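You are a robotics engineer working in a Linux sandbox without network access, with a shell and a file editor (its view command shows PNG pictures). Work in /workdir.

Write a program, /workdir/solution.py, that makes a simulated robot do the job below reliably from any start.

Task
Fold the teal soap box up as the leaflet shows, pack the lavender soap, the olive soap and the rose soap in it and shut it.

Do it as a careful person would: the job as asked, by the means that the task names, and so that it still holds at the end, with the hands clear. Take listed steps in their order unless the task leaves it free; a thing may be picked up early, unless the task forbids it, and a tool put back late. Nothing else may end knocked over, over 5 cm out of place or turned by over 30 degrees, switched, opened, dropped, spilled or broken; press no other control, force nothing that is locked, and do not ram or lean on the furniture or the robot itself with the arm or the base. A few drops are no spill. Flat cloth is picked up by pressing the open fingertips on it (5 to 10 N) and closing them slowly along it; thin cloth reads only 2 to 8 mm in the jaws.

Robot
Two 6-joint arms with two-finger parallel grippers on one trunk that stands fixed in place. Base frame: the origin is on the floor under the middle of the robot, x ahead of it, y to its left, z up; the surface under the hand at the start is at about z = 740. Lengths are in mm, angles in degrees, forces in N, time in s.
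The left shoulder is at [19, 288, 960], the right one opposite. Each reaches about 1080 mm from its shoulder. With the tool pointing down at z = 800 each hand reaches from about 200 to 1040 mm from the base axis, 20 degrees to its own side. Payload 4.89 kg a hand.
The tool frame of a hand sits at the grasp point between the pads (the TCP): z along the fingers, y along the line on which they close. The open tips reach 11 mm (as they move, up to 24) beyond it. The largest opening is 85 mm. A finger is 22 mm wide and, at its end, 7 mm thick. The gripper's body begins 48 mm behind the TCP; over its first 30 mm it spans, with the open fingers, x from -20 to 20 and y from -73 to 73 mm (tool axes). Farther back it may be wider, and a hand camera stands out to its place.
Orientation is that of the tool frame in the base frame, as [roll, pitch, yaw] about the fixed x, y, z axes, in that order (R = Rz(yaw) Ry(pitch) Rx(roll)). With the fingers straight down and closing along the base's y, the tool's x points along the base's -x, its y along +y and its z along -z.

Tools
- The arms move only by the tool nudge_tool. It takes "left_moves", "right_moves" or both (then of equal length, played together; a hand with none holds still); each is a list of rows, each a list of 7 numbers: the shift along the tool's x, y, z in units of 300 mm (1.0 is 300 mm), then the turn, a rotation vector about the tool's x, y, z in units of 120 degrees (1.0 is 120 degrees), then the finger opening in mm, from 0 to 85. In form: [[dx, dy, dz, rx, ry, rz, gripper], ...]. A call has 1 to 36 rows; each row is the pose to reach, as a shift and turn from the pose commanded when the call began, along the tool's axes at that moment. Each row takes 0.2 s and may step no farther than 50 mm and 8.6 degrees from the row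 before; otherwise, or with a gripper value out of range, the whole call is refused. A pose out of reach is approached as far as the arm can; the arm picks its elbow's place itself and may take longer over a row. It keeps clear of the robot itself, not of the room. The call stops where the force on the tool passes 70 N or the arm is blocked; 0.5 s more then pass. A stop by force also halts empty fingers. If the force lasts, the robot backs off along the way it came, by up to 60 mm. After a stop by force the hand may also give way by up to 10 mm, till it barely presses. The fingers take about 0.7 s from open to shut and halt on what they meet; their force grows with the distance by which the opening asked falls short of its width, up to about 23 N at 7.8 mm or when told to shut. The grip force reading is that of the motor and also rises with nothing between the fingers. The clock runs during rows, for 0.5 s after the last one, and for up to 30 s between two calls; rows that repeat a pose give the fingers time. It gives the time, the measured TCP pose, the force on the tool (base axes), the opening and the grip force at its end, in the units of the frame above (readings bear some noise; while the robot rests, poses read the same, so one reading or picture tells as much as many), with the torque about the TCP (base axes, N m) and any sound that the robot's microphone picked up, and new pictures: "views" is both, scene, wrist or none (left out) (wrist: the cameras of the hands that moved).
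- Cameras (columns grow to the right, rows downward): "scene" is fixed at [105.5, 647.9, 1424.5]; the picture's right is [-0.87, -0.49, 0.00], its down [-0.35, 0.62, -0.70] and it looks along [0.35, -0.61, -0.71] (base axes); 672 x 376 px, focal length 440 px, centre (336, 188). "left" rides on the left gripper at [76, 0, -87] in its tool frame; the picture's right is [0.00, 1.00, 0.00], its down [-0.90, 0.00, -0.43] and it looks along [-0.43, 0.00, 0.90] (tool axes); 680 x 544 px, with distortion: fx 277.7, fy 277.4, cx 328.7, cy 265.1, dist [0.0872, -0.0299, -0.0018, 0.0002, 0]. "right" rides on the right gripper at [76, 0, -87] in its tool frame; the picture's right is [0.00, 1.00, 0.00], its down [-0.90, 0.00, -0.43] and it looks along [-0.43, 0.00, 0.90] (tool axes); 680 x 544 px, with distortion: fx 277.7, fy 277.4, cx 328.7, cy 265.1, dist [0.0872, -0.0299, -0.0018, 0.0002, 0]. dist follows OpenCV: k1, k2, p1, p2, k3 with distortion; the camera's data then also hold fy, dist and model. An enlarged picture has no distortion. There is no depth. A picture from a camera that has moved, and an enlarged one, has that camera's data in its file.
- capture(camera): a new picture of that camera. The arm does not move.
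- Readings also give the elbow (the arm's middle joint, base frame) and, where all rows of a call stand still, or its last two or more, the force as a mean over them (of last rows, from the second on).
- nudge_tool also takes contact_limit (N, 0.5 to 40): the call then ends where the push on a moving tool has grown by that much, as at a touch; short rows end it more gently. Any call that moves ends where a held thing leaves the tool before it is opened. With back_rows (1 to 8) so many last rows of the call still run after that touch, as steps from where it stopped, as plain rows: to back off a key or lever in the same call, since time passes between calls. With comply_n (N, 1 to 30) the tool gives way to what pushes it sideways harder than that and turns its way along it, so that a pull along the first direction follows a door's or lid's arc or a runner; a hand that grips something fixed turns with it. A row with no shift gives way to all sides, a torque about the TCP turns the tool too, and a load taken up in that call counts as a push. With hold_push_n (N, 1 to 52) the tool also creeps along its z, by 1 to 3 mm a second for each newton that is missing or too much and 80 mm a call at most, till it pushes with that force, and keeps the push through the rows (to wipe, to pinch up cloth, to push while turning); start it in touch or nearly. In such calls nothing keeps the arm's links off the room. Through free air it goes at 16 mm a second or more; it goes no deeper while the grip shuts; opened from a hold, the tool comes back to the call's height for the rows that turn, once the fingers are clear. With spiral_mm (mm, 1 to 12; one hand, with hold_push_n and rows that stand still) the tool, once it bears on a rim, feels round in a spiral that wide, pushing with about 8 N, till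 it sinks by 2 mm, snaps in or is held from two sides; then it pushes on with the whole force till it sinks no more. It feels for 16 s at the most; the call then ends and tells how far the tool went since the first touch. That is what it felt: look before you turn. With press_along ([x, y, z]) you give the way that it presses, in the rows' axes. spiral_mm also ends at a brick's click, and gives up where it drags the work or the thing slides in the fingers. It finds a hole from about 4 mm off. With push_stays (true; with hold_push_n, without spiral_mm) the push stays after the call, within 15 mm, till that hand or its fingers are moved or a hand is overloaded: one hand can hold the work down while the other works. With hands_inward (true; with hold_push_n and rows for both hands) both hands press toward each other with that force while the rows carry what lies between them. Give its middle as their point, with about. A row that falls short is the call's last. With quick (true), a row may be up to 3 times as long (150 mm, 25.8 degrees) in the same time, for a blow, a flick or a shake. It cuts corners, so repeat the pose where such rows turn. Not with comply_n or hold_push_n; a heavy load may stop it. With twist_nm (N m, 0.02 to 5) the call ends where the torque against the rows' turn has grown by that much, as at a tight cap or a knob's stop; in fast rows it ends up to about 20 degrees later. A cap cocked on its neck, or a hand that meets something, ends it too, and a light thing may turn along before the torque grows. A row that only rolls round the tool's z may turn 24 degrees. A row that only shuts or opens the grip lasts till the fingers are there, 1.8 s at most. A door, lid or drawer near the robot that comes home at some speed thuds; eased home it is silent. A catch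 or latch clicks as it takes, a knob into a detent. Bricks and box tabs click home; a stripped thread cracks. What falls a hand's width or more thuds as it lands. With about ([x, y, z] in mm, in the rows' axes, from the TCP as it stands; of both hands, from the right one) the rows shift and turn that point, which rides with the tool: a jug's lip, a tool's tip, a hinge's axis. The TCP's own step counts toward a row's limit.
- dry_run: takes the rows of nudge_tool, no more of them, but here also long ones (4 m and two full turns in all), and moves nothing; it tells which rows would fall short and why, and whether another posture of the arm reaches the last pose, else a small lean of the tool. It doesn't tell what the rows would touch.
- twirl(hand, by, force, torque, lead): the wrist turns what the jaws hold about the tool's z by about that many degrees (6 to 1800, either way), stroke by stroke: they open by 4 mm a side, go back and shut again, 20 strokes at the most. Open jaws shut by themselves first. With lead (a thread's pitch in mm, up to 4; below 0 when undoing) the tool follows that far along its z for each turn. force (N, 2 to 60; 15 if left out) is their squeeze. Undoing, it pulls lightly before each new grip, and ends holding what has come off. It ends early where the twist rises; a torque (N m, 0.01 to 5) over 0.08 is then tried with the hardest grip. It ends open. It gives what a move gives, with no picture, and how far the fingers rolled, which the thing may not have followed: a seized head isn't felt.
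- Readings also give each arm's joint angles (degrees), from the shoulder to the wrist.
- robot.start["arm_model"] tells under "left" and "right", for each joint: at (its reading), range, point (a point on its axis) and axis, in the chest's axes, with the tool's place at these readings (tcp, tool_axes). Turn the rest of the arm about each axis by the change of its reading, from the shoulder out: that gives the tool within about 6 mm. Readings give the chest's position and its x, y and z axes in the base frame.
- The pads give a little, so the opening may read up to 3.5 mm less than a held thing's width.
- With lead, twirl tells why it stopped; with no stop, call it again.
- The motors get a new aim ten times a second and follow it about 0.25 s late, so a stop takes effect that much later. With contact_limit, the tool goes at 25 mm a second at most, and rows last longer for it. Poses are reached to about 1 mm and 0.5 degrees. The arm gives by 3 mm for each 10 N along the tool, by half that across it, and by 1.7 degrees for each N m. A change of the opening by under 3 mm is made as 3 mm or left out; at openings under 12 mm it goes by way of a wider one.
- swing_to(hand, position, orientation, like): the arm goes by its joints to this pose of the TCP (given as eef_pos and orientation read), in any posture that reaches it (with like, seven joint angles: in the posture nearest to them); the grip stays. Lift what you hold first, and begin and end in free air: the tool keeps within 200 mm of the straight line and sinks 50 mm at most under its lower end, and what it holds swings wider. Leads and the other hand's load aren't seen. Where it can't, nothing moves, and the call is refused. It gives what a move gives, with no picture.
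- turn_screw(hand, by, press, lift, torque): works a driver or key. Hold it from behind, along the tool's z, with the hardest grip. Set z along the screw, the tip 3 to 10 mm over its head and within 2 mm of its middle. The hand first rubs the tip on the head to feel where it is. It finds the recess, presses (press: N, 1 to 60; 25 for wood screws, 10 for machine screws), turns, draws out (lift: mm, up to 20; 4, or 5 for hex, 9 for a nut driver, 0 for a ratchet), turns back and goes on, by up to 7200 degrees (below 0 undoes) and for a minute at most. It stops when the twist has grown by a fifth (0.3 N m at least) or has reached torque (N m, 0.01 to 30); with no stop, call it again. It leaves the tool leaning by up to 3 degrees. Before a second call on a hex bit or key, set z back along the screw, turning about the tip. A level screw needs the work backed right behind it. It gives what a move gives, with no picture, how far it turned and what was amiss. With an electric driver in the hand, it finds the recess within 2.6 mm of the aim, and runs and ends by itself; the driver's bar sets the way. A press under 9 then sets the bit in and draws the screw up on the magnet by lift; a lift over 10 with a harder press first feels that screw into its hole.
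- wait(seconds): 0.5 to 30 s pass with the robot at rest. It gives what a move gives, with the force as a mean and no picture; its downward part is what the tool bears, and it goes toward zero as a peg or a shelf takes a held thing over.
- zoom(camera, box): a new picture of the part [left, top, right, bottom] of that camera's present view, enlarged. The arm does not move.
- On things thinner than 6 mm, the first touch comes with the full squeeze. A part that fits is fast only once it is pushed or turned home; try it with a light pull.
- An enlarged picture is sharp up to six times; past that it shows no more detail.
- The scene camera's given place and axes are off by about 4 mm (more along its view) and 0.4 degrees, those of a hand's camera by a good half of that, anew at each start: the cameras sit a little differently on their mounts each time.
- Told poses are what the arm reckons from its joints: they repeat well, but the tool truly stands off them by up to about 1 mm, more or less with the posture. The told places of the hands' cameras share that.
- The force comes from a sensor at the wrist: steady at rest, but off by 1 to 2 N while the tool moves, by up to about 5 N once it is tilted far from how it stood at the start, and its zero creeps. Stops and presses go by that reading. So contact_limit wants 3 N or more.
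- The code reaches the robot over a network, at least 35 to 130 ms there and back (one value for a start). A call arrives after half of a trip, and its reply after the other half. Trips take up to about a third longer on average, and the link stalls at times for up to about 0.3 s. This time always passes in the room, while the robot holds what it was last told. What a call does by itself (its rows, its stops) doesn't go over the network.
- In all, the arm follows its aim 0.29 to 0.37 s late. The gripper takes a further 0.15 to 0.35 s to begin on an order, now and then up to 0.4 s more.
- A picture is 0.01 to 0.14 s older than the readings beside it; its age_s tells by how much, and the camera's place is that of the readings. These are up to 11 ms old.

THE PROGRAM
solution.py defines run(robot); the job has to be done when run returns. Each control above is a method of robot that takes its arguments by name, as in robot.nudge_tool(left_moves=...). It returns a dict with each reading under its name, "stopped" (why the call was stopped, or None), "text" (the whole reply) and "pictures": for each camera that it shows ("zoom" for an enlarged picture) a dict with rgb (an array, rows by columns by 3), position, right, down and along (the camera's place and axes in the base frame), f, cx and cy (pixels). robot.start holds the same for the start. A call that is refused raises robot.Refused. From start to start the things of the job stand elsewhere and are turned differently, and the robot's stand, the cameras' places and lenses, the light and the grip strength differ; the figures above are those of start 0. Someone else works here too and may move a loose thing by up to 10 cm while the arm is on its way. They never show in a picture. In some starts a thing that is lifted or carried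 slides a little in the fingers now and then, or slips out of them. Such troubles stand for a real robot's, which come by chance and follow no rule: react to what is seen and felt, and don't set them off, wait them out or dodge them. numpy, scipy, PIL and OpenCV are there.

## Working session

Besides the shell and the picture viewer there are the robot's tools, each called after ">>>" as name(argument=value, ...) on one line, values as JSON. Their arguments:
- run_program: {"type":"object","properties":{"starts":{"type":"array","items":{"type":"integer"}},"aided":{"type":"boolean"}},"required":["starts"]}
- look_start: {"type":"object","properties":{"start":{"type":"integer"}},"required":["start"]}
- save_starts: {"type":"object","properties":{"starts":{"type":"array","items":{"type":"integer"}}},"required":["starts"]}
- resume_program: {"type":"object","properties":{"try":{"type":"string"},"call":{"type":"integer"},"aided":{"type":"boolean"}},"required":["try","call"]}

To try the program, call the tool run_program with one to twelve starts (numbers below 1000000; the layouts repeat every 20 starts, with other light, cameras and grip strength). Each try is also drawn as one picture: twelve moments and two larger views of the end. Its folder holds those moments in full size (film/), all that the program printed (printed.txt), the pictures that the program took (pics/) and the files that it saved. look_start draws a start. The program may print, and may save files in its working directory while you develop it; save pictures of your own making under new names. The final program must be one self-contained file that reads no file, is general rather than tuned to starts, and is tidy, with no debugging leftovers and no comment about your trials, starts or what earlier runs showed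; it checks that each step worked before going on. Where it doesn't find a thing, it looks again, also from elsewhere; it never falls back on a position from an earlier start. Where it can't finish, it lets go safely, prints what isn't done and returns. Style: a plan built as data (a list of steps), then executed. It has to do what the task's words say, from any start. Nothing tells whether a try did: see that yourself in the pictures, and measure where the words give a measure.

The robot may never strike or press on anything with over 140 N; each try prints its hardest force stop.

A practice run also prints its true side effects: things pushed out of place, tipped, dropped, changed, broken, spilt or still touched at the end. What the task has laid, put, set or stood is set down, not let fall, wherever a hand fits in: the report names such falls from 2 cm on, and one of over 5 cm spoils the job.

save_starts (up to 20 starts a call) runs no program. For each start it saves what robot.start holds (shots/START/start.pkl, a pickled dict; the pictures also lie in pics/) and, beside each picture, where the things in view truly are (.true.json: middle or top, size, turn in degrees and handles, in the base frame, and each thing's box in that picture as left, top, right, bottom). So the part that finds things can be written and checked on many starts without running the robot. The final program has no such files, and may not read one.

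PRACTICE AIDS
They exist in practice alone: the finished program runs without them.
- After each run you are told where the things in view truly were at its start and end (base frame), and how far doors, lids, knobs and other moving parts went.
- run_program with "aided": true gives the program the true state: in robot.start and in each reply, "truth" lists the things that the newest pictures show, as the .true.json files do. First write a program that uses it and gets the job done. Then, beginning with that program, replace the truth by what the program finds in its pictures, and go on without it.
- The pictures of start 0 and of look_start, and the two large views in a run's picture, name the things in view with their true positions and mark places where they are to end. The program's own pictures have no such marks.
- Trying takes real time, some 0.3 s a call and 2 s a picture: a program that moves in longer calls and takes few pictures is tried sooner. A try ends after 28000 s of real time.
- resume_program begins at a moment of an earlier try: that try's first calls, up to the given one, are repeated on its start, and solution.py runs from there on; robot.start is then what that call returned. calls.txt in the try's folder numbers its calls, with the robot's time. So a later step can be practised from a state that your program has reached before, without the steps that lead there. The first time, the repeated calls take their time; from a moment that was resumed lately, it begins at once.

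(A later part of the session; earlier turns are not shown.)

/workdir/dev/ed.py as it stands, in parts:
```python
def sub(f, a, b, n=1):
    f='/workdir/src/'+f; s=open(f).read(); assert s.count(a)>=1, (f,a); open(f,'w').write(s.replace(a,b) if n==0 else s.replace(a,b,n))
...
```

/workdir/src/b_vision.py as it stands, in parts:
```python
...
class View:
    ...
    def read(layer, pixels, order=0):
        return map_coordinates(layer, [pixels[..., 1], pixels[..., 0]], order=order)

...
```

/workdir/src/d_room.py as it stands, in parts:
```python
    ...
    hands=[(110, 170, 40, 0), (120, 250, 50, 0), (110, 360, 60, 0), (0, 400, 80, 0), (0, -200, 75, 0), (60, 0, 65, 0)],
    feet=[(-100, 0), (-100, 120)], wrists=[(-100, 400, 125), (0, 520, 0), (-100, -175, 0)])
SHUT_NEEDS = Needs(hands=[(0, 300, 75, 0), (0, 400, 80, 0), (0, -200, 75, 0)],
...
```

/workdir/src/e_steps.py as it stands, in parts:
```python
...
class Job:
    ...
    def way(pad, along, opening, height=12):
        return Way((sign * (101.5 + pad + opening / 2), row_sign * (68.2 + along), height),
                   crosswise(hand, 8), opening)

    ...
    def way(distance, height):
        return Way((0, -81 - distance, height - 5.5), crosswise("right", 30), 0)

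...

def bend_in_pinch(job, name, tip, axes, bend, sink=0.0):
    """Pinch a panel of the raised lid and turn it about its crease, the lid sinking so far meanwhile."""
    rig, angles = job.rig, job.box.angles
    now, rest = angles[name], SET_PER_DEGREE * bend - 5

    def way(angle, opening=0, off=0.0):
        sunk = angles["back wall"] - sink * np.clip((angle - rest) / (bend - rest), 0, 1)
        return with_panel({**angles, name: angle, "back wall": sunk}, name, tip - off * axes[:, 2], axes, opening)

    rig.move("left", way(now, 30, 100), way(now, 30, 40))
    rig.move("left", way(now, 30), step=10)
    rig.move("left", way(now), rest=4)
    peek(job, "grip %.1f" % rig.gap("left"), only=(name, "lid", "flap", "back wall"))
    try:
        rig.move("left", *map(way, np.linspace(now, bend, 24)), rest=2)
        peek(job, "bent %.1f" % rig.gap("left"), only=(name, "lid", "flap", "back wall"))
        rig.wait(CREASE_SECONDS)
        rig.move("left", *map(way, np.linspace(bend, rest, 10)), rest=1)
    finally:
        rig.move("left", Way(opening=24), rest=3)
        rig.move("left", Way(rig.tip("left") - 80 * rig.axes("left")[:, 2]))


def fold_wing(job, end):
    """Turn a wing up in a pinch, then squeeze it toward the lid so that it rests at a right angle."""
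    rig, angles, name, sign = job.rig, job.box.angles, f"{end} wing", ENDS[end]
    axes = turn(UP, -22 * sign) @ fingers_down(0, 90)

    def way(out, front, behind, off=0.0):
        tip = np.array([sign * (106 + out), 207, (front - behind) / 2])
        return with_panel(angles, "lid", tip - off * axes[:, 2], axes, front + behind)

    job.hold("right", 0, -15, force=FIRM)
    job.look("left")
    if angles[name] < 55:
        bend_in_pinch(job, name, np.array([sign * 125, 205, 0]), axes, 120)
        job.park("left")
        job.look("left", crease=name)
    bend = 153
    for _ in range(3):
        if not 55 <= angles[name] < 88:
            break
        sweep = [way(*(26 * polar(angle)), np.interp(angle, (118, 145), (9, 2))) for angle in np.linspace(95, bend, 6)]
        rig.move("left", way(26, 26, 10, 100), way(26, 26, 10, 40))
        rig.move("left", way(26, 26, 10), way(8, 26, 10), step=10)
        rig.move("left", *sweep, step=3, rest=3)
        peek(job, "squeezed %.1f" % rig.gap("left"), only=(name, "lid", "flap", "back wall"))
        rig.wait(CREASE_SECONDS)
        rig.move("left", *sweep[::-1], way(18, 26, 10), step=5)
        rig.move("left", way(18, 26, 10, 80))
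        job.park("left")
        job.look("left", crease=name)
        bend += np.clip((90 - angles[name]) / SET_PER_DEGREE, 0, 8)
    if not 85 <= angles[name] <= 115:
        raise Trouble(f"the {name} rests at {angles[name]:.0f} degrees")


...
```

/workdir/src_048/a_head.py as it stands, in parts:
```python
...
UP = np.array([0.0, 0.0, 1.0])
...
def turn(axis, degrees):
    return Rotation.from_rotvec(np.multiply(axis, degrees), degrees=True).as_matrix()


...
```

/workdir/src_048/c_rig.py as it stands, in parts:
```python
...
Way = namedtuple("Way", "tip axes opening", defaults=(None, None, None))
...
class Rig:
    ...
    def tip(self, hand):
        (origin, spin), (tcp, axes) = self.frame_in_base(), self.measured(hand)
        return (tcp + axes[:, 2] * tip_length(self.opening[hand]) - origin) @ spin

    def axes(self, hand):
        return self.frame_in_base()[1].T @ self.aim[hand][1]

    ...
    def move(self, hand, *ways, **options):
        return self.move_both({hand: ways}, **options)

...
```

```bash
cd /workdir && cat src/a_head.py src/c_rig.py
```

```text
"""Fold the teal soap box, pack the three soaps in it and shut it.

Lengths are in mm, angles in degrees, forces in N.  Heights count from the table.  The box frame
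has its origin in the middle of the box's base, X along the long walls (away from the robot) and
Y toward the lid (to the robot's left).
"""
import re
from collections import namedtuple
from itertools import product

import cv2
import numpy as np
from scipy.ndimage import map_coordinates, maximum_filter1d
from scipy.optimize import least_squares, minimize
from scipy.spatial.transform import Rotation

TABLE = 740.0
UP = np.array([0.0, 0.0, 1.0])
HANDS = ("left", "right")
OTHER = {"left": "right", "right": "left"}
OWN_SIDE = {"left": 1, "right": -1}
ENDS = {"near": -1, "far": 1}
FRONT = ("front wall", "wall top", "inner wall")
SOAP_SIZE = np.array([68.0, 44.0, 19.0])

# Colours are (log red/green, log blue/green), counted from those of the table top.
COLOURS = {"table": (0.0, -0.01), "white": (-0.10, 0.17), "teal": (-0.70, 0.20),
           "lavender": (0.05, 0.50), "olive": (-0.21, -0.23), "rose": (0.13, 0.27)}
SOAPS = ("lavender", "olive", "rose")


class Trouble(Exception):
    """A step did not go as planned."""


def turn(axis, degrees):
    return Rotation.from_rotvec(np.multiply(axis, degrees), degrees=True).as_matrix()


def polar(degrees):
    return np.array([np.cos(np.radians(degrees)), np.sin(np.radians(degrees))])


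def placed(points, pose):
    """Points (X, Y) of a thing that lies at pose (x, y, yaw), in the base frame."""
    return np.asarray(points, float) @ turn(UP, pose[2])[:2, :2].T + pose[:2]


def grid(xs, ys):
    return np.stack(np.meshgrid(xs, ys, indexing="ij"), -1).astype(float)


# ---------------------------------------------------------------- the blank

HALF_CARD = 1.4
Panel = namedtuple("Panel", "parent hinge out outline")


def strip(y0, y1, half0, half1):
    return [(-half0, y0), (half0, y0), (half1, y1), (-half1, y1)]


def blank_panels():
    """Each panel with its parent, a point on its crease, the way out from it and its outline."""
    panels = {
        "base": (None, (0, 0), (0, 0), strip(-71.5, 71.5, 101.5, 101.5)),
        "front wall": ("base", (0, -71.5), (0, -1), strip(-71.5, -116.6, 101.5, 101.5)),
        "wall top": ("front wall", (0, -116.6), (0, -1), strip(-116.6, -123.2, 98.7, 98.7)),
        "inner wall": ("wall top", (0, -123.2), (0, -1), strip(-123.2, -167.3, 98.0, 95.3)),
        "back wall": ("base", (0, 71.5), (0, 1), strip(71.5, 116.7, 101.5, 101.5)),
        "lid": ("back wall", (0, 116.7), (0, 1), strip(116.7, 249.7, 97.2, 97.2)),
        "flap": ("lid", (0, 249.7), (0, 1), strip(249.7, 286.5, 91.8, 80.3)),
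    }
    pairs = {
        "side": ("base", (101.5, 0), (1, 0),
                 [(101.5, -68.2), (146.5, -68.2), (146.5, 68.2), (101.5, 68.2)]),
        "front ear": ("side", (0, -68.2), (0, -1),
                      [(144.5, -68.2), (144.5, -108), (134.8, -127.5), (106.2, -127.5), (106.2, -68.2)]),
        "back ear": ("side", (0, 68.2), (0, 1),
                     [(144.5, 68.2), (144.5, 100), (134.8, 119.8), (106.2, 119.8), (106.2, 68.2)]),
        "wing": ("lid", (97.2, 0), (1, 0),
                 [(97.2, 123), (106, 126.5), (118.2, 137.7), (133.8, 164), (133.8, 229.3), (97.2, 243.3)]),
    }
    for end, sign in ENDS.items():
        for name, (parent, *shape) in pairs.items():
            parent = f"{end} side" if parent == "side" else parent
            panels[f"{end} {name}"] = (parent, *(np.multiply(part, (sign, 1)) for part in shape))
    return {name: Panel(parent, *(np.array(part, float) for part in shape))
            for name, (parent, *shape) in panels.items()}


PANELS = blank_panels()
Rim = namedtuple("Rim", "panel point out creased")


def panel_edges(panel):
    """Start, end and outward normal of each edge of a panel."""
    middle = panel.outline.mean(0)
    for a, b in zip(panel.outline, np.roll(panel.outline, -1, 0)):
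        out = np.array([b[1] - a[1], a[0] - b[0]]) / np.linalg.norm(b - a)
        yield a, b, out * np.sign(out @ (a - middle))


def rim_points(spacing=4.0):
    """Points along the edges of all panels, in the flat blank."""
    rows = []
    for index, (name, panel) in enumerate(PANELS.items()):
        creases = [p for n, p in PANELS.items() if p.parent and name in (n, p.parent)]
        for a, b, out in panel_edges(panel):
            creased = any(abs((a - p.hinge) @ p.out) + abs((b - p.hinge) @ p.out) < 0.1 for p in creases)
            count = max(1, int(np.linalg.norm(b - a) / spacing))
            for share in (np.arange(count) + 1) / (count + 1):
                rows.append((index, (*(a + share * (b - a)), 0.0), (*out, 0.0), creased))
    return Rim(*(np.array(column) for column in zip(*rows)))


RIM = rim_points()


def panel_frames(pose, angles):
    """Rotations and shifts that take each panel from the flat blank to where it is."""
    frames = {}
    for name, panel in PANELS.items():
        if panel.parent is None:
            frames[name] = turn(UP, pose[2]), np.array([pose[0], pose[1], HALF_CARD])
            continue
        axes, shift = frames[panel.parent]
        hinge = np.array([*panel.hinge, 0.0])
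        folded = axes @ turn((panel.out[1], -panel.out[0], 0), angles[name]) if angles[name] else axes
        frames[name] = folded, shift + (axes - folded) @ hinge
    return tuple(np.array(column) for column in zip(*frames.values()))


def crease_range(name, step):
    """Angles at which a crease may be found: ears can bend backward, walls stop at the sides."""
    return np.arange(-34.5 if name.endswith("ear") else 0.5, 92 if name in ("front wall", "back wall") else 125, step)


def panel_corners(pose, angles):
    return [panel.outline @ axes[:, :2].T + shift
            for panel, axes, shift in zip(PANELS.values(), *panel_frames(pose, angles))]


def card_along(eye, points, frames):
    """Where the ray from the eye through each point first meets card: 1 is at the point."""
    nearest = np.full(len(points), np.inf)
    for panel, axes, shift in zip(PANELS.values(), *frames):
        start, rays = (eye - shift) @ axes, (points - eye) @ axes
        share = -start[2] / np.where(np.abs(rays[:, 2]) < 1e-9, 1e-9, rays[:, 2])
        spots = start[:2] + share[:, None] * rays[:, :2]
        inside = share > 0
        for a, _, out in panel_edges(panel):
            inside &= (spots - a) @ out < 0.3
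        nearest = np.where(inside, np.minimum(nearest, share), nearest)
    return nearest


# ---------------------------------------------------------------- the hands

Way = namedtuple("Way", "tip axes opening", defaults=(None, None, None))
BASE_FRAME = np.zeros(3)
ROWS_PER_CALL = 24


def fingers_down(spin=0.0, lean=0.0):
    """Tool axes.  At spin 0 the fingers close along Y; lean tips the hand's body toward +Y."""
    return turn((-1, 0, 0), lean) @ turn(UP, spin) @ np.diag([-1.0, 1.0, -1.0])


def crosswise(hand, lean=0.0):
    """Fingers close along X; the camera, and the body by lean, go away from the other hand."""
    return fingers_down(-90 * OWN_SIDE[hand], lean * OWN_SIDE[hand])


def at_pose(way, pose, rise=0.0, opening=None):
    """A way that is given in the frame of a thing, in the base frame with the thing at that pose."""
    spin = turn(UP, pose[2])
    return Way((*pose[:2], rise) + spin @ way.tip, spin @ way.axes, opening)


def tip_length(opening):
    """How far the fingertips reach beyond the TCP."""
    return 24.3 - 57.15 + np.sqrt(57.15 ** 2 - (opening / 2 - 5.5) ** 2)


class Rig:
    """Moves the fingertips along ways that are given in the frame of a thing on the table."""

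    def __init__(self, robot):
        self.robot, self.reply = robot, robot.start
        self.frame = BASE_FRAME
        self.aim = {hand: self.measured(hand) for hand in HANDS}
        self.opening = {hand: float(np.clip(self.gap(hand), 0, 85)) for hand in HANDS}
        self.mounts = {hand: np.zeros(6) for hand in HANDS}
        self.clicks = 0

    def call(self, control, **arguments):
        self.reply = getattr(self.robot, control)(**arguments)
        self.clicks += sum(line.count("click") for line in self.reply["text"].splitlines() if "heard" in line)

    def measured(self, hand):
        axes = Rotation.from_euler("xyz", self.reply[f"{hand}_orientation"], degrees=True).as_matrix()
        return np.array(self.reply[f"{hand}_eef_pos"], float), axes

    def frame_in_base(self):
        return np.array([self.frame[0], self.frame[1], TABLE]), turn(UP, self.frame[2])

    def tip(self, hand):
        (origin, spin), (tcp, axes) = self.frame_in_base(), self.measured(hand)
        return (tcp + axes[:, 2] * tip_length(self.opening[hand]) - origin) @ spin

    def axes(self, hand):
        return self.frame_in_base()[1].T @ self.aim[hand][1]

    def force(self, hand):
        force = self.reply.get(f"{hand}_mean force") or self.reply[f"{hand}_contact_force"]
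        return np.array(force) @ self.frame_in_base()[1]

    def gap(self, hand):
        return self.reply[f"{hand}_gripper_width"]

    def view(self, hand):
        return View(self.robot.capture(camera=hand)["pictures"][hand], hand, self.mounts)

    def wait(self, seconds):
        self.call("wait", seconds=seconds)

    def key_poses(self, hand, ways):
        origin, spin = self.frame_in_base()
        (tcp, axes), opening = self.aim[hand], self.opening[hand]
        poses = []
        for way in ways:
            axes = axes if way.axes is None else spin @ way.axes
            opening = opening if way.opening is None else way.opening
            if way.tip is not None:
                tcp = origin + spin @ np.array(way.tip, float) - axes[:, 2] * tip_length(opening)
            poses.append((tcp, axes, opening))
        return poses

    def rows(self, keys, step):
        """The poses of each hand, row by row, such that the hands pass their key poses together."""
        keys = {hand: [(*self.aim[hand], None), *poses] for hand, poses in keys.items()}
        rows = {hand: [] for hand in keys}
        for leg in range(max(len(poses) for poses in keys.values()) - 1):
            ends = {hand: (poses + poses[-1:] * (leg + 1))[leg:leg + 2] for hand, poses in keys.items()}
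            swings = {hand: Rotation.from_matrix(a[1].T @ b[1]).as_rotvec(degrees=True)
                      for hand, (a, b) in ends.items()}
            count = int(np.ceil(max(1, *(np.linalg.norm(swing) / 6.001 for swing in swings.values()),
                                    *(np.linalg.norm(b[0] - a[0]) / (step + 0.001) for a, b in ends.values()))))
            for hand, (a, b) in ends.items():
                rows[hand] += [(a[0] + share * (b[0] - a[0]), a[1] @ turn(swings[hand], share), b[2])
                               for share in np.arange(1, count + 1) / count]
        return rows

    def play(self, rows, **options):
        """Send one call's rows.  Gives the reason why it ended early, if it did."""
        moves = {}
        for hand, poses in rows.items():
            here, facing = self.aim[hand]
            moves[f"{hand}_moves"] = [
                [*((tcp - here) @ facing / 300).tolist(),
                 *(Rotation.from_matrix(facing.T @ axes).as_rotvec(degrees=True) / 120).tolist(), float(opening)]
                for tcp, axes, opening in poses]
        self.call("nudge_tool", **moves, **options)
        stop = self.reply["stopped"] or ("out of reach" if "out of reach" in self.reply["text"] else None)
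        for hand, poses in rows.items():
            tcp, axes, self.opening[hand] = poses[-1]
            self.aim[hand] = self.measured(hand) if stop or "hold_push_n" in options else (tcp, axes)
        return stop

    def move_both(self, ways, step=25.0, rest=0, may_stop=False, **options):
        """Pass the ways, at most step mm a row, then rest some rows.  Tells whether a stop came."""
        rows = self.rows({hand: self.key_poses(hand, ways[hand]) for hand in ways}, step)
        rows = {hand: poses + poses[-1:] * rest for hand, poses in rows.items()}
        while any(rows.values()):
            played = ROWS_PER_CALL
            stop = self.play({hand: poses[:played] for hand, poses in rows.items()}, **options)
            if stop and may_stop:
                return True
            if stop:
                # Card that gives way between the fingers is reported like a thing that is lost.
                gave_way = re.search(r"row (\d+).*held thing left", stop)
                if not gave_way:
                    raise Trouble(f"a move ended early ({stop})")
                played = max(1, int(gave_way.group(1)))
            rows = {hand: poses[played:] for hand, poses in rows.items()}
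            if stop:
                rows = self.rows(rows, step)
        return False

    def move(self, hand, *ways, **options):
        return self.move_both({hand: ways}, **options)

    def feel(self, hand, *ways, limit=4.0, step=2.0):
        """Move gently until something is touched.  Tells whether it was."""
        return self.move(hand, *ways, step=step, may_stop=True, contact_limit=limit)

    def press(self, hand, force, *ways, stays=True, **options):
        """Press straight down; the push stays while the other hand works."""
        along = (-UP @ self.axes(hand)).tolist()
        self.move(hand, *(ways or [Way()]), hold_push_n=force, push_stays=stays, press_along=along,
                  **{"rest": 8, **options})

    def lift(self, hand, height):
        """Rise straight up, then take the aim from the reading, as a push leaves it too deep."""
        x, y, z = self.tip(hand)
        self.move(hand, *(Way((x, y, level)) for level in (z + 1.5, z + 4, z + 10, max(height, z + 20))), rest=2)
        (tcp, axes), (aim, facing) = self.measured(hand), self.aim[hand]
        askew = np.degrees(Rotation.from_matrix(axes.T @ facing).magnitude())
        self.aim[hand] = (tcp if np.linalg.norm(tcp - aim) > 1.2 else aim, axes if askew > 0.7 else facing)
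```

```bash
cd /workdir && cat dev/dry.py dev/rooms.py dev/harness.py dev/all.py dev/res.py dev/mk.sh dev/sum.sh
```

```text
def run(robot):
    rig = Rig(robot); A = dict(Box().angles); A["back wall"] = 45.0
    def pinch(name, tip, axes, a, off=0, sink=0):
        return with_panel({**A, name: a, "back wall": 45 - sink}, name, np.array(tip, float) - off * axes[:, 2], axes, 20)
    look = Way((0, 200, 280), crosswise("left", 15), 0); hold = Way((0, -15, 7), crosswise("right", 25), 0)
    front = Way((0, -61, 55), crosswise("right", 40), 0); rl = Way((0, -160, 230), crosswise("right", 15), 0)
    hinge = np.array([0, 71.5, HALF_CARD])
    def tipw(a, rise=0):
        t = turn((-1, 0, 0), a); return Way(hinge + t @ ((-101.5, 0, 27 + rise) - hinge), t @ crosswise("right", 35), 20)
    T = {}
    for end, s in ENDS.items():
        ax = turn(UP, -15 * s) @ fingers_down(0, 90); n = end + " wing"
        T[end] = ([look] + [pinch(n, (s * 128, 208, 0), ax, a, o) for a, o in ((0, 50), (0, 0), (40, 0), (80, 0), (115, 0), (67, 50))] + [look], [rl, hold])
    T["flap"] = ([look] + [pinch("flap", (20, 264, 0), fingers_down(0, 90), a, o, k) for a, o, k in ((0, 100, 0), (0, 0, 0), (50, 0, 0), (90, 0, 8), (52, 80, 0))] + [look], [rl, front])
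    T["tip"] = ([look, Way((0, 100, 10), crosswise("left", 42), 0)], [rl, tipw(0, 80), tipw(0), tipw(25), tipw(50)])
    T["push"] = ([look, Way((0, 331, 200), crosswise("left", 42), 0), Way((0, 321, 40)), Way((0, 40, 198), crosswise("left", 20))], [rl, hold])
    w = T["near"][0]; w.insert(1, Way(w[1].tip + 70 * UP, w[1].axes, 20))
    T = {"near": T["near"]}
    why = {}
    def test(name, pose):
        rig.frame = np.array(pose, float); moves = {}; n = max(map(len, T[name]))
        for hand, ways in zip(HANDS, T[name]):
            here, facing = rig.aim[hand]; poses = rig.key_poses(hand, ways + ways[-1:] * (n - len(ways)))
            moves[hand + "_moves"] = [[*((t - here) @ facing / 300).tolist(), *(Rotation.from_matrix(facing.T @ a).as_rotvec(degrees=True) / 120).tolist(), 85.0] for t, a, o in poses]
        try: text = robot.dry_run(**moves)["text"]
        except robot.Refused as e: text = "REFUSED row 9 " + str(e)
        rows = re.findall(r"rows? (\d+)", text)
        why.setdefault((name, rows[0] if rows else "."), (pose, text[:330]))
        return rows[0] if rows else "."
    for x in (520, 500, 480, 460, 440, 420):
        log(x, *["%d " % yaw + "".join(test("near", (x, y, yaw)) for y in range(-120, 330, 40)) for yaw in (10, 0, -15)])
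    for k, v in why.items(): log(k, v)
exec(open('/workdir/dev/off.py').read())
def room_for(s):
    T=truth(s); b=Box(boxpose(T)); 
    soaps={n:np.array([*t['centre'][:2],t['yaw']]) for n,t in T.items() if n.endswith('soap') and not n.startswith('teal')}
    for f in sorted(glob.glob('/workdir/runs/0[3-9]*_start*/state01.pkl'))[::-1]:
        if int(f.split('start')[1].split('/')[0])%20==s:
            st=pickle.load(open(f,'rb'))
            if st[0].get('room'):
                r=Room.__new__(Room); r.edge,r.distances=st[0]['room'][0],st[0]['room'][1].astype(np.float32); return r,b,st[1],'run'
    r=Room.__new__(Room); r.edge=min(box_rim(b,b.pose)[:,0].min()+40,345); free=np.ones((len(MAP_X),len(MAP_Y)),np.uint8)
    if 'box leaflet' in T: free[paint(free.shape,[to_cells(rect(T['box leaflet']))])>0]=0
    else: free[MAP_X>b.pose[0]+270]=0
    r.distances=cv2.distanceTransform(free,cv2.DIST_L2,5)*CELL; return r,b,soaps,'guess'
if __name__=='__main__':
  for s in range(20):
    r,b,soaps,src=room_for(s); S=list(soaps.values()); out=[]
    cr=lambda n,p:r.shortfall(n,p[:2],p[2],S)
    end=min(('far','near'),key=lambda e:cr(SIDE_NEEDS[e],b.pose)); b.angles.update({end+' side':87,end+' front ear':-14,end+' back ear':-14})
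    t=time.time(); out.append('%s %d'%(end,cr(SIDE_NEEDS[end],b.pose)))
    for stages in ((TRAY_NEEDS,LID_NEEDS),(LID_NEEDS,)):
        aw=lambda p:sum(r.shortfall(n,p[:2],p[2],S,6)*w for n,w in zip(stages,(1,.2)))+.3*max(abs(p[2])-9,0); k=0
        for _ in range(4):
            g=r.best_place(b,stages,S,np.arange(-33,34,3.))
            if aw(b.pose)<=aw(g)+1: break
            b.pose=g; k+=1
        out.append('%dx %s short %d'%(k,b.pose.round(),cr(stages[0],b.pose)))
        b.angles.update({n:89. for n in b.angles if 'side' in n or 'ear' in n or n in('front wall','wall top','inner wall')})
    print(s,src,int(r.edge),' | '.join(out),'shut %d'%cr(SHUT_NEEDS,b.pose),'%.0fs'%(time.time()-t))

import pickle, time, traceback
np.set_printoptions(precision=1, suppress=True, linewidth=200)
LOG = open('log.txt', 'w')
def log(*a): print(*a, file=LOG, flush=True)
def short(n): return n.replace('teal soap box ', '')
TRUE_NAMES = {'front wall':'front wall','wall top':'wall top','inner wall':'inner wall','back wall':'back wall','lid':'lid','lid flap':'flap'}
for e, w in (('near','left'),('far','right')):
    TRUE_NAMES.update({f'{w} side':f'{e} side', f'{w} front ear':f'{e} front ear', f'{w} back ear':f'{e} back ear', f'{w} lid wing':f'{e} wing'})
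def abbr(n): return n if n in ('lid','flap') else ''.join(w[0] for w in n.split()) if n not in('front wall',) else 'FW'
def true_state(reply):
    T = {t['name']: t for t in reply.get('truth', [])}
    b = T.get('teal soap box'); pose = None
    ax = [np.array(t['axis']) for n, t in T.items() if n[14:] in ('back wall','lid','lid flap')] + [-np.array(t['axis']) for n, t in T.items() if n[14:] in ('front wall','inner wall','wall top')]
    if b: pose = np.array([*b['centre'][:2], np.degrees(np.arctan2(ax[0][1], ax[0][0])) if ax else b['yaw']])
    return pose, {TRUE_NAMES[short(n)]: t['now'] for n, t in T.items() if 'now' in t}, T

STATE = {'truth': {}, 'n': 0}
_view = Rig.view
def _v(self, hand):
    r = self.robot.capture(camera=hand)
    STATE['last'] = r; STATE['n'] += 1
    pose, ang, T = true_state(r); STATE['truth'].update(ang)
    if pose is not None: STATE['pose'] = pose
    v = View(r['pictures'][hand], hand, self.mounts); v.true = (pose, ang, T)
    return v
Rig.view = _v
_look = Job.look
def _l(self, *hands, crease=None):
    before = (self.box.pose.copy(), dict(self.box.angles)); got = []
    keep = self.rig.view
    self.rig.view = lambda h: got.append(keep(h)) or got[-1]
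    try: return _look(self, *hands, crease=crease)
    finally:
        del self.rig.view
        pickle.dump(dict(before=before, crease=crease, mounts=self.rig.mounts, views=[(v.hand, v.lens, v.true) for v in got], truth=dict(STATE['truth'])), open('look%03d.pkl' % STATE['n'], 'wb'))
        tr = STATE['truth']; A = self.box.angles
        ag = self.box.agreement(got); s = '  L%d %.2f' % (STATE['n'], ag); n0 = len(s)
        e = self.box.pose - STATE.get('pose', self.box.pose)
        if np.abs(e * (1, 1, 3)).max() > 1.7: s += ' e%s' % e
        if crease: s += ' %s=%.0f/%s' % (abbr(crease), A[crease], tr.get(crease))
        s += ' ' + ' '.join('%s%.0f/%.0f' % (abbr(n), A[n], tr[n]) for n in A if n != crease and n in tr and abs(A[n] - tr[n]) > 8 and any(n in v.true[1] for v in got))
        if ag < 0.8 or len(s) > n0 + 1: log(s)
Job.look = _l
PEEK = True
def peek(job, tag, hand='right', only=('lid', 'flap', 'back wall')):
    if not PEEK: return
    g = job.rig; pose, ang, T = true_state(g.robot.capture(camera=hand))
    log('   ', tag, *['%s%s F%s' % (h[0], g.tip(h), g.force(h)) for h in HANDS], {abbr(n): ang.get(n) for n in only}, pose if pose is None else pose[:2])
_play = Rig.play
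def _b(self, rows, **kw):
    try: return _play(self, rows, **kw)
    finally:
        extra = [l for l in self.reply['text'].split('\n') if not l.startswith(('clock', 'left_', 'right_', 'chest', 'left joints', 'right joints', 'stops so far', 'stopped'))]
        if extra: log('   text:', extra)
        st = self.reply['stopped']
        if st and 'changed by as much' not in st and 'held thing' not in st: log('   ', st[:110], [self.reply[h + '_joint angles'] for h in rows])
        for h in rows:
            f = np.linalg.norm(self.force(h))
            if f > 32 and 'hold_push_n' not in kw: log('    force', h, self.force(h), self.tip(h))
Rig.play = _b
def save_state(job, name):
    room = job.room and (job.room.edge, job.room.distances.astype(np.float16))
    pickle.dump((dict(pose=job.box.pose, angles=job.box.angles, room=room), job.soaps, job.rig.mounts, job.rig.opening), open(name, 'wb'))
def load_job(robot):
    job = Job(robot)
    if 'SAVED' in globals():
        import base64, zlib
        b, job.soaps, m, job.rig.opening = pickle.loads(zlib.decompress(base64.b64decode(SAVED)))
        job.box.pose, job.box.angles = b['pose'], b['angles']; job.rig.mounts.update(m); job.rig.frame = job.box.pose
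        if b.get('room'):
            job.room = Room.__new__(Room); job.room.edge, job.room.distances = b['room'][0], b['room'][1].astype(np.float32)
    return job
def dev_run(robot, first=0, last=99, job=None):
    job = job or load_job(robot)
    for i, step in enumerate(PLAN):
        if not first <= i <= last: continue
        log(i, step.action.__name__, 't%.1f' % job.rig.reply['clock'])
        save_state(job, 'state%02d.pkl' % i)
        try:
            if not carry_out(job, step): break
        except Exception: log(traceback.format_exc()); break
    else: save_state(job, 'state%02d.pkl' % (min(last, len(PLAN) - 1) + 1)); log('done t%.1f' % job.rig.reply['clock'])
    log('end', {abbr(n): a for n, a in STATE['truth'].items()})
    return job
def run(robot): dev_run(robot)
#!/usr/bin/env python3
# dev/res.py RUNDIR STEP LAST [RUNDIR STEP LAST ...] -> writes dev/_state.py (with run()), prints the calls to resume from
import sys,base64,zlib,re
a=sys.argv[1:]; S={}
for run,step,last in zip(a[::3],map(int,a[1::3]),map(int,a[2::3])):
    d='/workdir/runs/'+run
    t=[float(m.group(1)) for l in open(d+'/log.txt') for m in [re.match(r'(?:%d .*|done) t([\d.]+)'%step,l)] if m][0]
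    S[t]=(step,last,base64.b64encode(zlib.compress(open(d+'/state%02d.pkl'%step,'rb').read())).decode())
    calls=[l.split() for l in open(d+'/calls.txt') if l[0].isdigit()]
    print(run,t,[ (c[0],c[1],c[3]) for c in calls if abs(float(c[1])-t)<1.2])
open('/workdir/dev/_state.py','w').write('STATES=%r\n'%S+'''
def pick(robot):
    global SAVED
    first, last, SAVED = STATES[min(STATES, key=lambda t: abs(t - robot.start["clock"]))]
    return first, last
def run(robot): dev_run(robot, *pick(robot))
''')
#!/bin/bash
cd /workdir; cat "$@" > solution.py; python3 -m py_compile solution.py
#!/bin/bash
# compact summary of a run: only what is out of the ordinary
n=${1:-$(ls /workdir/runs | tail -1 | cut -c1-3)}
for d in /workdir/runs/${n}*; do echo "== $(basename $d)"; python3 - $d/log.txt <<'P'
import sys,re
step='';shown=False
for l in open(sys.argv[1]):
    l=re.sub(r' +',' ',l.rstrip()).replace("'",'').replace('[ ','[')
    if re.match(r'\d+ \w+ t',l): step=l;shown=False;continue
    keep=re.search(r'TROUBLE|stopped|force |text: (?!\[heard: click, click\])|None \[|high|blocked|Error|Traceback|^end|^done|pressed|heel|pinched| lid=',l)
    m=re.match(r' arc \[(\S+) (\S+)',l)
    if m and abs(float(m[1]))+abs(float(m[2]))<5: keep=True
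    m=re.match(r' L\d+ ([\d.]+)',l)
    if m and float(m[1])<0.75: keep=True
    m=re.match(r' down ([\d.]+)',l)
    if m and not 3.5<float(m[1])<7: keep=True
    m=re.match(r' (held|carried) ([\d.]+)',l)
    if m and abs(float(m[2])-68)>1: keep=True
    m=re.match(r' tuck gap ([\d.]+)',l)
    if m and float(m[1])>10.5: keep=True
    if keep:
        if not shown and not l.startswith(('end','done')): print(step); shown=True
        print(re.sub(r' l\[[^]]*\] F\[[^]]*\]| \[[\d. -]*\]$','',l)[:190])
P
done
run036: hovering 0.7 above table makes the finger ride over the card edge (BAD, keep tip on table). slide_by_side works precisely
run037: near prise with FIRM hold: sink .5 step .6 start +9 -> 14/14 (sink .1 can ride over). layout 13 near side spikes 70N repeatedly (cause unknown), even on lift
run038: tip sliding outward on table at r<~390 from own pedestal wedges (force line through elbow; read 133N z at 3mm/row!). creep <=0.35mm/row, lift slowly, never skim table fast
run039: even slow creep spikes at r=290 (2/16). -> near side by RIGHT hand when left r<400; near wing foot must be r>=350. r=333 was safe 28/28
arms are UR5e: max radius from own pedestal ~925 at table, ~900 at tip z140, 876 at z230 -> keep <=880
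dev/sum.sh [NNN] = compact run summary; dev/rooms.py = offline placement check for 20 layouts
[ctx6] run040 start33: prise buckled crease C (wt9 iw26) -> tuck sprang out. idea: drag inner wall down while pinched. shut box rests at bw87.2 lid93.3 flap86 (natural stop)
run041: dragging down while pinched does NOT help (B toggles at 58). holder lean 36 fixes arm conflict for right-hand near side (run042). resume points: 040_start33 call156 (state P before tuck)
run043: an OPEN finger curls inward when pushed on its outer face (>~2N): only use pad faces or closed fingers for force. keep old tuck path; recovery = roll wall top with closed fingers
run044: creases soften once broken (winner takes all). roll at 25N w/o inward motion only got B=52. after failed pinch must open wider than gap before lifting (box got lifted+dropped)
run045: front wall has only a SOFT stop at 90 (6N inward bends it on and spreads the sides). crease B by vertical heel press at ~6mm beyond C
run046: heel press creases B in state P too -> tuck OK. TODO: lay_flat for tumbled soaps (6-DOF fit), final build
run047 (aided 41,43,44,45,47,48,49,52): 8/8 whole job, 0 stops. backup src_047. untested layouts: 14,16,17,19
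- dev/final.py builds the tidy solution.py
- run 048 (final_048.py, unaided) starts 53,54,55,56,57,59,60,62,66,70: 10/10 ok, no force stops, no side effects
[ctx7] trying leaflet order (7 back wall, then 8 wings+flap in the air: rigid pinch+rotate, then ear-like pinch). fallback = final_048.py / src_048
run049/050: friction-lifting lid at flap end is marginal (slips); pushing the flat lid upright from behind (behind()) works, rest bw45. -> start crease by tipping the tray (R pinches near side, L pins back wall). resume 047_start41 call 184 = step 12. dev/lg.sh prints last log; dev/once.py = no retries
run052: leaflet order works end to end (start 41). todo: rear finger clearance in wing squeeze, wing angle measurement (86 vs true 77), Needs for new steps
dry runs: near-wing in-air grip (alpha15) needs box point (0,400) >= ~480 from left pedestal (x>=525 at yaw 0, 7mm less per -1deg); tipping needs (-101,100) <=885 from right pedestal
```

```bash
cd /workdir && cat > /tmp/e1.py <<'E'
exec(open('/workdir/dev/ed.py').read())
sub('d_room.py','wrists=[(-100, 400, 125), (0, 520, 0), (-100, -175, 0)])','wrists=[(0, 400, 200), (0, 520, 0), (-100, -175, 0)])')
sub('e_steps.py','''def bend_in_pinch(job''','''def come_to(rig, way):
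    """Bring the left hand to a way from above, and so round the raised lid."""
    rig.move("left", way._replace(tip=way.tip + 70 * UP), way)


def bend_in_pinch(job''')
sub('e_steps.py','''    rig.move("left", way(now, 30, 100), way(now, 30, 40))
''','''    come_to(rig, way(now, 30, 50))
''')
sub('e_steps.py','''Way(rig.tip("left") - 80 * rig.axes("left")[:, 2]))''','''Way(rig.tip("left") - 55 * rig.axes("left")[:, 2]))''')
sub('e_steps.py','turn(UP, -22 * sign)','turn(UP, -15 * sign)')
sub('e_steps.py','(106 + out), 207,','(106 + out), 214,')
sub('e_steps.py','np.array([sign * 125, 205, 0]), axes, 120)','np.array([sign * 128, 208, 0]), axes, 115)')
sub('e_steps.py','''        rig.move("left", way(26, 26, 10, 100), way(26, 26, 10, 40))
        rig.move("left", way(26, 26, 10), way(8, 26, 10), step=10)''','''        come_to(rig, way(24, 26, 10, 45))
        rig.move("left", way(24, 26, 10), way(8, 26, 10), step=10)''')
sub('e_steps.py','way(18, 26, 10, 80))','way(18, 26, 10, 50))')
E
python3 /tmp/e1.py && time python3 dev/rooms.py
```

```text
0 run 244 far 0 | 1x [460.  88. -12.] short 0 | 0x [460.  88. -12.] short 0 shut 0 1s
1 run 344 near 0 | 1x [584. 160.   0.] short 0 | 0x [584. 160.   0.] short 0 shut 0 1s
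2 run 344 far 9 | 1x [580. 168.  -6.] short 0 | 0x [580. 168.  -6.] short 0 shut 0 1s
3 run 292 far 0 | 1x [536.  32.  -3.] short 0 | 0x [536.  32.  -3.] short 0 shut 0 1s
4 run 240 far 0 | 1x [420. 112. -18.] short 0 | 1x [496. 112.  -6.] short 0 shut 0 2s
5 run 292 far 0 | 1x [544. 128.   0.] short 0 | 0x [544. 128.   0.] short 0 shut 0 1s
6 run 292 near 0 | 1x [468. 120. -15.] short 0 | 1x [496. 120.  -6.] short 0 shut 0 2s
7 run 292 far 0 | 1x [484.  40.  -9.] short 0 | 0x [484.  40.  -9.] short 0 shut 0 1s
8 run 340 far 0 | 1x [520. 168.  -3.] short 0 | 0x [520. 168.  -3.] short 0 shut 0 1s
9 run 292 far 0 | 1x [496. 112.  -6.] short 0 | 0x [496. 112.  -6.] short 0 shut 0 1s
10 run 244 near 0 | 1x [416. 120. -18.] short 0 | 1x [428. 152. -15.] short 0 shut 0 2s
11 run 240 far 0 | 1x [460. 168.   3.] short 0 | 1x [440. 264.  -6.] short 0 shut 0 2s
12 run 292 far 0 | 1x [496. 120.  -6.] short 0 | 0x [496. 120.  -6.] short 0 shut 0 1s
13 run 192 far 0 | 1x [396. 136. -24.] short 0 | 1x [488. 152.  -6.] short 0 shut 0 2s
14 guess 345 far 0 | 0x [576.  82.  -3.] short 0 | 0x [576.  82.  -3.] short 0 shut 0 1s
15 run 244 far 0 | 1x [492. 280.   0.] short 0 | 0x [492. 280.   0.] short 0 shut 0 1s
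16 guess 345 far 0 | 1x [516.  64.  -6.] short 0 | 0x [516.  64.  -6.] short 0 shut 0 1s
17 run 240 near 0 | 1x [476. 200.  -6.] short 0 | 0x [476. 200.  -6.] short 0 shut 0 1s
18 run 244 far 0 | 1x [416. 120. -18.] short 0 | 0x [416. 120. -18.] short 0 shut 0 1s
19 guess 290 far 0 | 1x [468. 160.  -9.] short 0 | 0x [468. 160.  -9.] short 0 shut 0 1s
real	0m28.654s
user	0m24.896s
sys	0m3.711s
```

```bash
cd /workdir && cut -c1-220 runs/052*/log.txt | head -50; cat runs/052*/printed.txt | head; grep -n "stand_up\|raise_lid\|under_lid\|linger" src/*.py
```

```text
12 raise_back_wall t462.9
    grip 3.2 l[-0.6 99.1  9.4] F[-3.1 -4.2 22.7] r[-101.9   -0.1   27.1] F[ 0.4  0.1 -1.6] {'lid': 0.2, 'flap': 0.0, 'bw': 0.0} [594. 162.]
   tipped [ 2.2 -4.  -0.5] [-3.7 -4.4 25. ]
   down [-0.2 -0.1 -1.8]
  L3 0.94 bw=22/21.0 
    up l[  1.   39.7 197.7] F[0.4 1.1 0.5] r[ -0.6 -14.6   6.9] F[-6.  -3.9 27.3] {'lid': 14.6, 'flap': 1.4, 'bw': 90.6} [595. 163.]
  L6 0.93 bw=46/45.1 
13 fold_wing t548.3
  L7 0.92 e[ 1.   2.1 -0.1] 
    grip 2.9 l[125.2 163.2  98.2] F[ 1.4 -1.8  2.2] r[ -0.1 -15.5   7. ] F[-6.1 -3.4 27.4] {'fw': -0.2, 'lid': None, 'flap': 1.4, 'bw': 45.2} [595. 163.]
    bent 3.2 l[ 83.3 145.6 115. ] F[ 0.4 -2.1 -0.7] r[  0.2 -15.3   7. ] F[-4.  -1.8 26.9] {'fw': 118.7, 'lid': 2.5, 'flap': 1.4, 'bw': 44.0} [596. 163.]
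  L8 0.94 e[0.1 1.9 0.2] fw=71/70.0 
    squeezed 15.1 l[ 84.2 165.  101.6] F[ 8.5 -0.2  3. ] r[ -1.3 -14.4   7. ] F[-9.2  0.1 28.1] {'fw': 129.9, 'lid': 0.4, 'flap': 1.4, 'bw': 45.5} [593. 164.]
  L9 0.86 fw=86/77.2 
    squeezed 12.5 l[ 82.1 162.  102.2] F[ 5.5 -2.3  0.9] r[  0.6 -14.7   7. ] F[-6.2  2.3 27. ] {'fw': 153.2, 'lid': -0.3, 'flap': 1.4, 'bw': 46.9} [592. 164.]
  L10 0.88 fw=92/90.8 
14 fold_wing t650.1
    grip 2.9 l[-125.   164.6   97.5] F[ 3.2 -3.1  0.9] r[  1.9 -15.    7. ] F[-5.1  0.5 28.9] {'nw': -0.3, 'lid': 0.2, 'flap': 1.3, 'bw': 45.6} [592. 164.]
    bent 3.2 l[-83.4 147.3 114. ] F[ 1.6 -0.9  1. ] r[  1.9 -15.1   7. ] F[-4.8  0.5 28.8] {'nw': 119.0, 'lid': 0.9, 'flap': 1.3, 'bw': 44.9} [592. 164.]
  L12 0.93 e[-0.   1.9 -0.2] nw=72/0.0 
    squeezed 14.5 l[-82.1 161.6 103.2] F[ 0.3 -2.9  0.3] r[  3.6 -15.5   7. ] F[-0.8  0.6 27.8] {'nw': 150.1, 'lid': -0.6, 'flap': 1.3, 'bw': 46.6} [595. 164.]
  L13 0.89 nw=89/0.0 
15 crease_flap t721.1
    grip 2.9 l[ 20.2 206.3 138.1] F[ 1.4 -2.7  1.1] r[  0.8 -60.2  54.8] F[-4.2 -0.6 19.6] {'flap': 0.6, 'lid': -0.4, 'bw': None} [595. 164.]
    bent 3.2 l[ 20.4 203.9 120.9] F[ 0.3 -1.9 -2.3] r[  1.1 -60.3  54.8] F[-3.4 -0.3 19.7] {'flap': 88.7, 'lid': 1.7, 'bw': 35.9} [596. 164.]
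  L16 0.88 e[0.1 2.1 0. ] flap=49/51.4 
16 pack t768.6
  L18 0.93 e[0.1 2.  0. ] 
   soap [-394.9  110.2  -25.2]
   grip [ 444.9 -234.8   67.1] [0. 0. 2.] 68.0 -1.00 [539.1 164.2  92.3]
   held 67.9 [ 0.7 -1.1  0. ]
   carried 67.9 [ 1.  -1.1 -1. ] [538.9 164.2  71.5] None
   down 4.417969322298063
   soap [-0.4 -2.3 -0. ]
17 pack t811.5
   soap [-239.8  100.7  -18.6]
   grip [505.1 -76.8  73.7] [0. 0. 2.] 68.0 -1.00 [596.1 166.8  92.3]
   held 67.9 [ 0.6 -0.6 -0.6]
   carried 67.9 [ 0.7 -1.2 -1. ] [595.9 167.7  70.8] None
   down 4.617940715593022
   soap [1.1 0.  1.9]
18 pack t853.4
   soap [-281.9   35.7    2.8]
   grip [ 628.5 -114.    95.1] [0. 0. 2.] 68.0 -1.00 [652.9 169.1  92.3]
   held 67.9 [ 0.3 -0.9 -0.2]
   carried 67.9 [ 0.6 -0.9 -1.2] [652.6 169.6  71.3] None
   down 5.81796932229804
   soap [ 1.1 -0.6  0.9]
19 check_soaps t894.7
   soap [ 0.9 -2.6  0.6]
src/e_steps.py:204:def prise(rig, hand, at, length, axes, angle, linger):
src/e_steps.py:225:            rig.wait(linger)
src/e_steps.py:243:def push_over(rig, hand, at, length, axes, angle, linger):
src/e_steps.py:249:    if linger:
src/e_steps.py:250:        rig.wait(linger)
src/e_steps.py:254:def stand_up(job, hand, name, station, axes, bend, wanted, linger=CREASE_SECONDS):
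src/e_steps.py:263:            prise(job.rig, hand, at, length, axes, 60, linger=3)
src/e_steps.py:264:        push_over(job.rig, hand, at, length, axes, bend, linger)
src/e_steps.py:289:    stand_up(job, hand, f"{end} side", 10 * OWN_SIDE[hand], crosswise(hand), 160, (85, 110))
src/e_steps.py:574:def under_lid(back, lid, distance, lean):
src/e_steps.py:582:def raise_lid(lid):
src/e_steps.py:585:            *(under_lid(back, lid + 3, 108, np.interp(back + lid, (45, 90, 130), (45, 25, 42)))
src/f_pack.py:177:        return under_lid(90.5, 89.5 - rise, 64 + rise / 10, 42)
src/f_pack.py:184:    rig.move("left", raise_lid(lid)[0])
src/f_pack.py:185:    rig.move("left", *raise_lid(lid)[1:], under_lid(90.5, max(lid, 12), 95, 32), under_lid(90.5, max(lid, 24), 75, 40),
```

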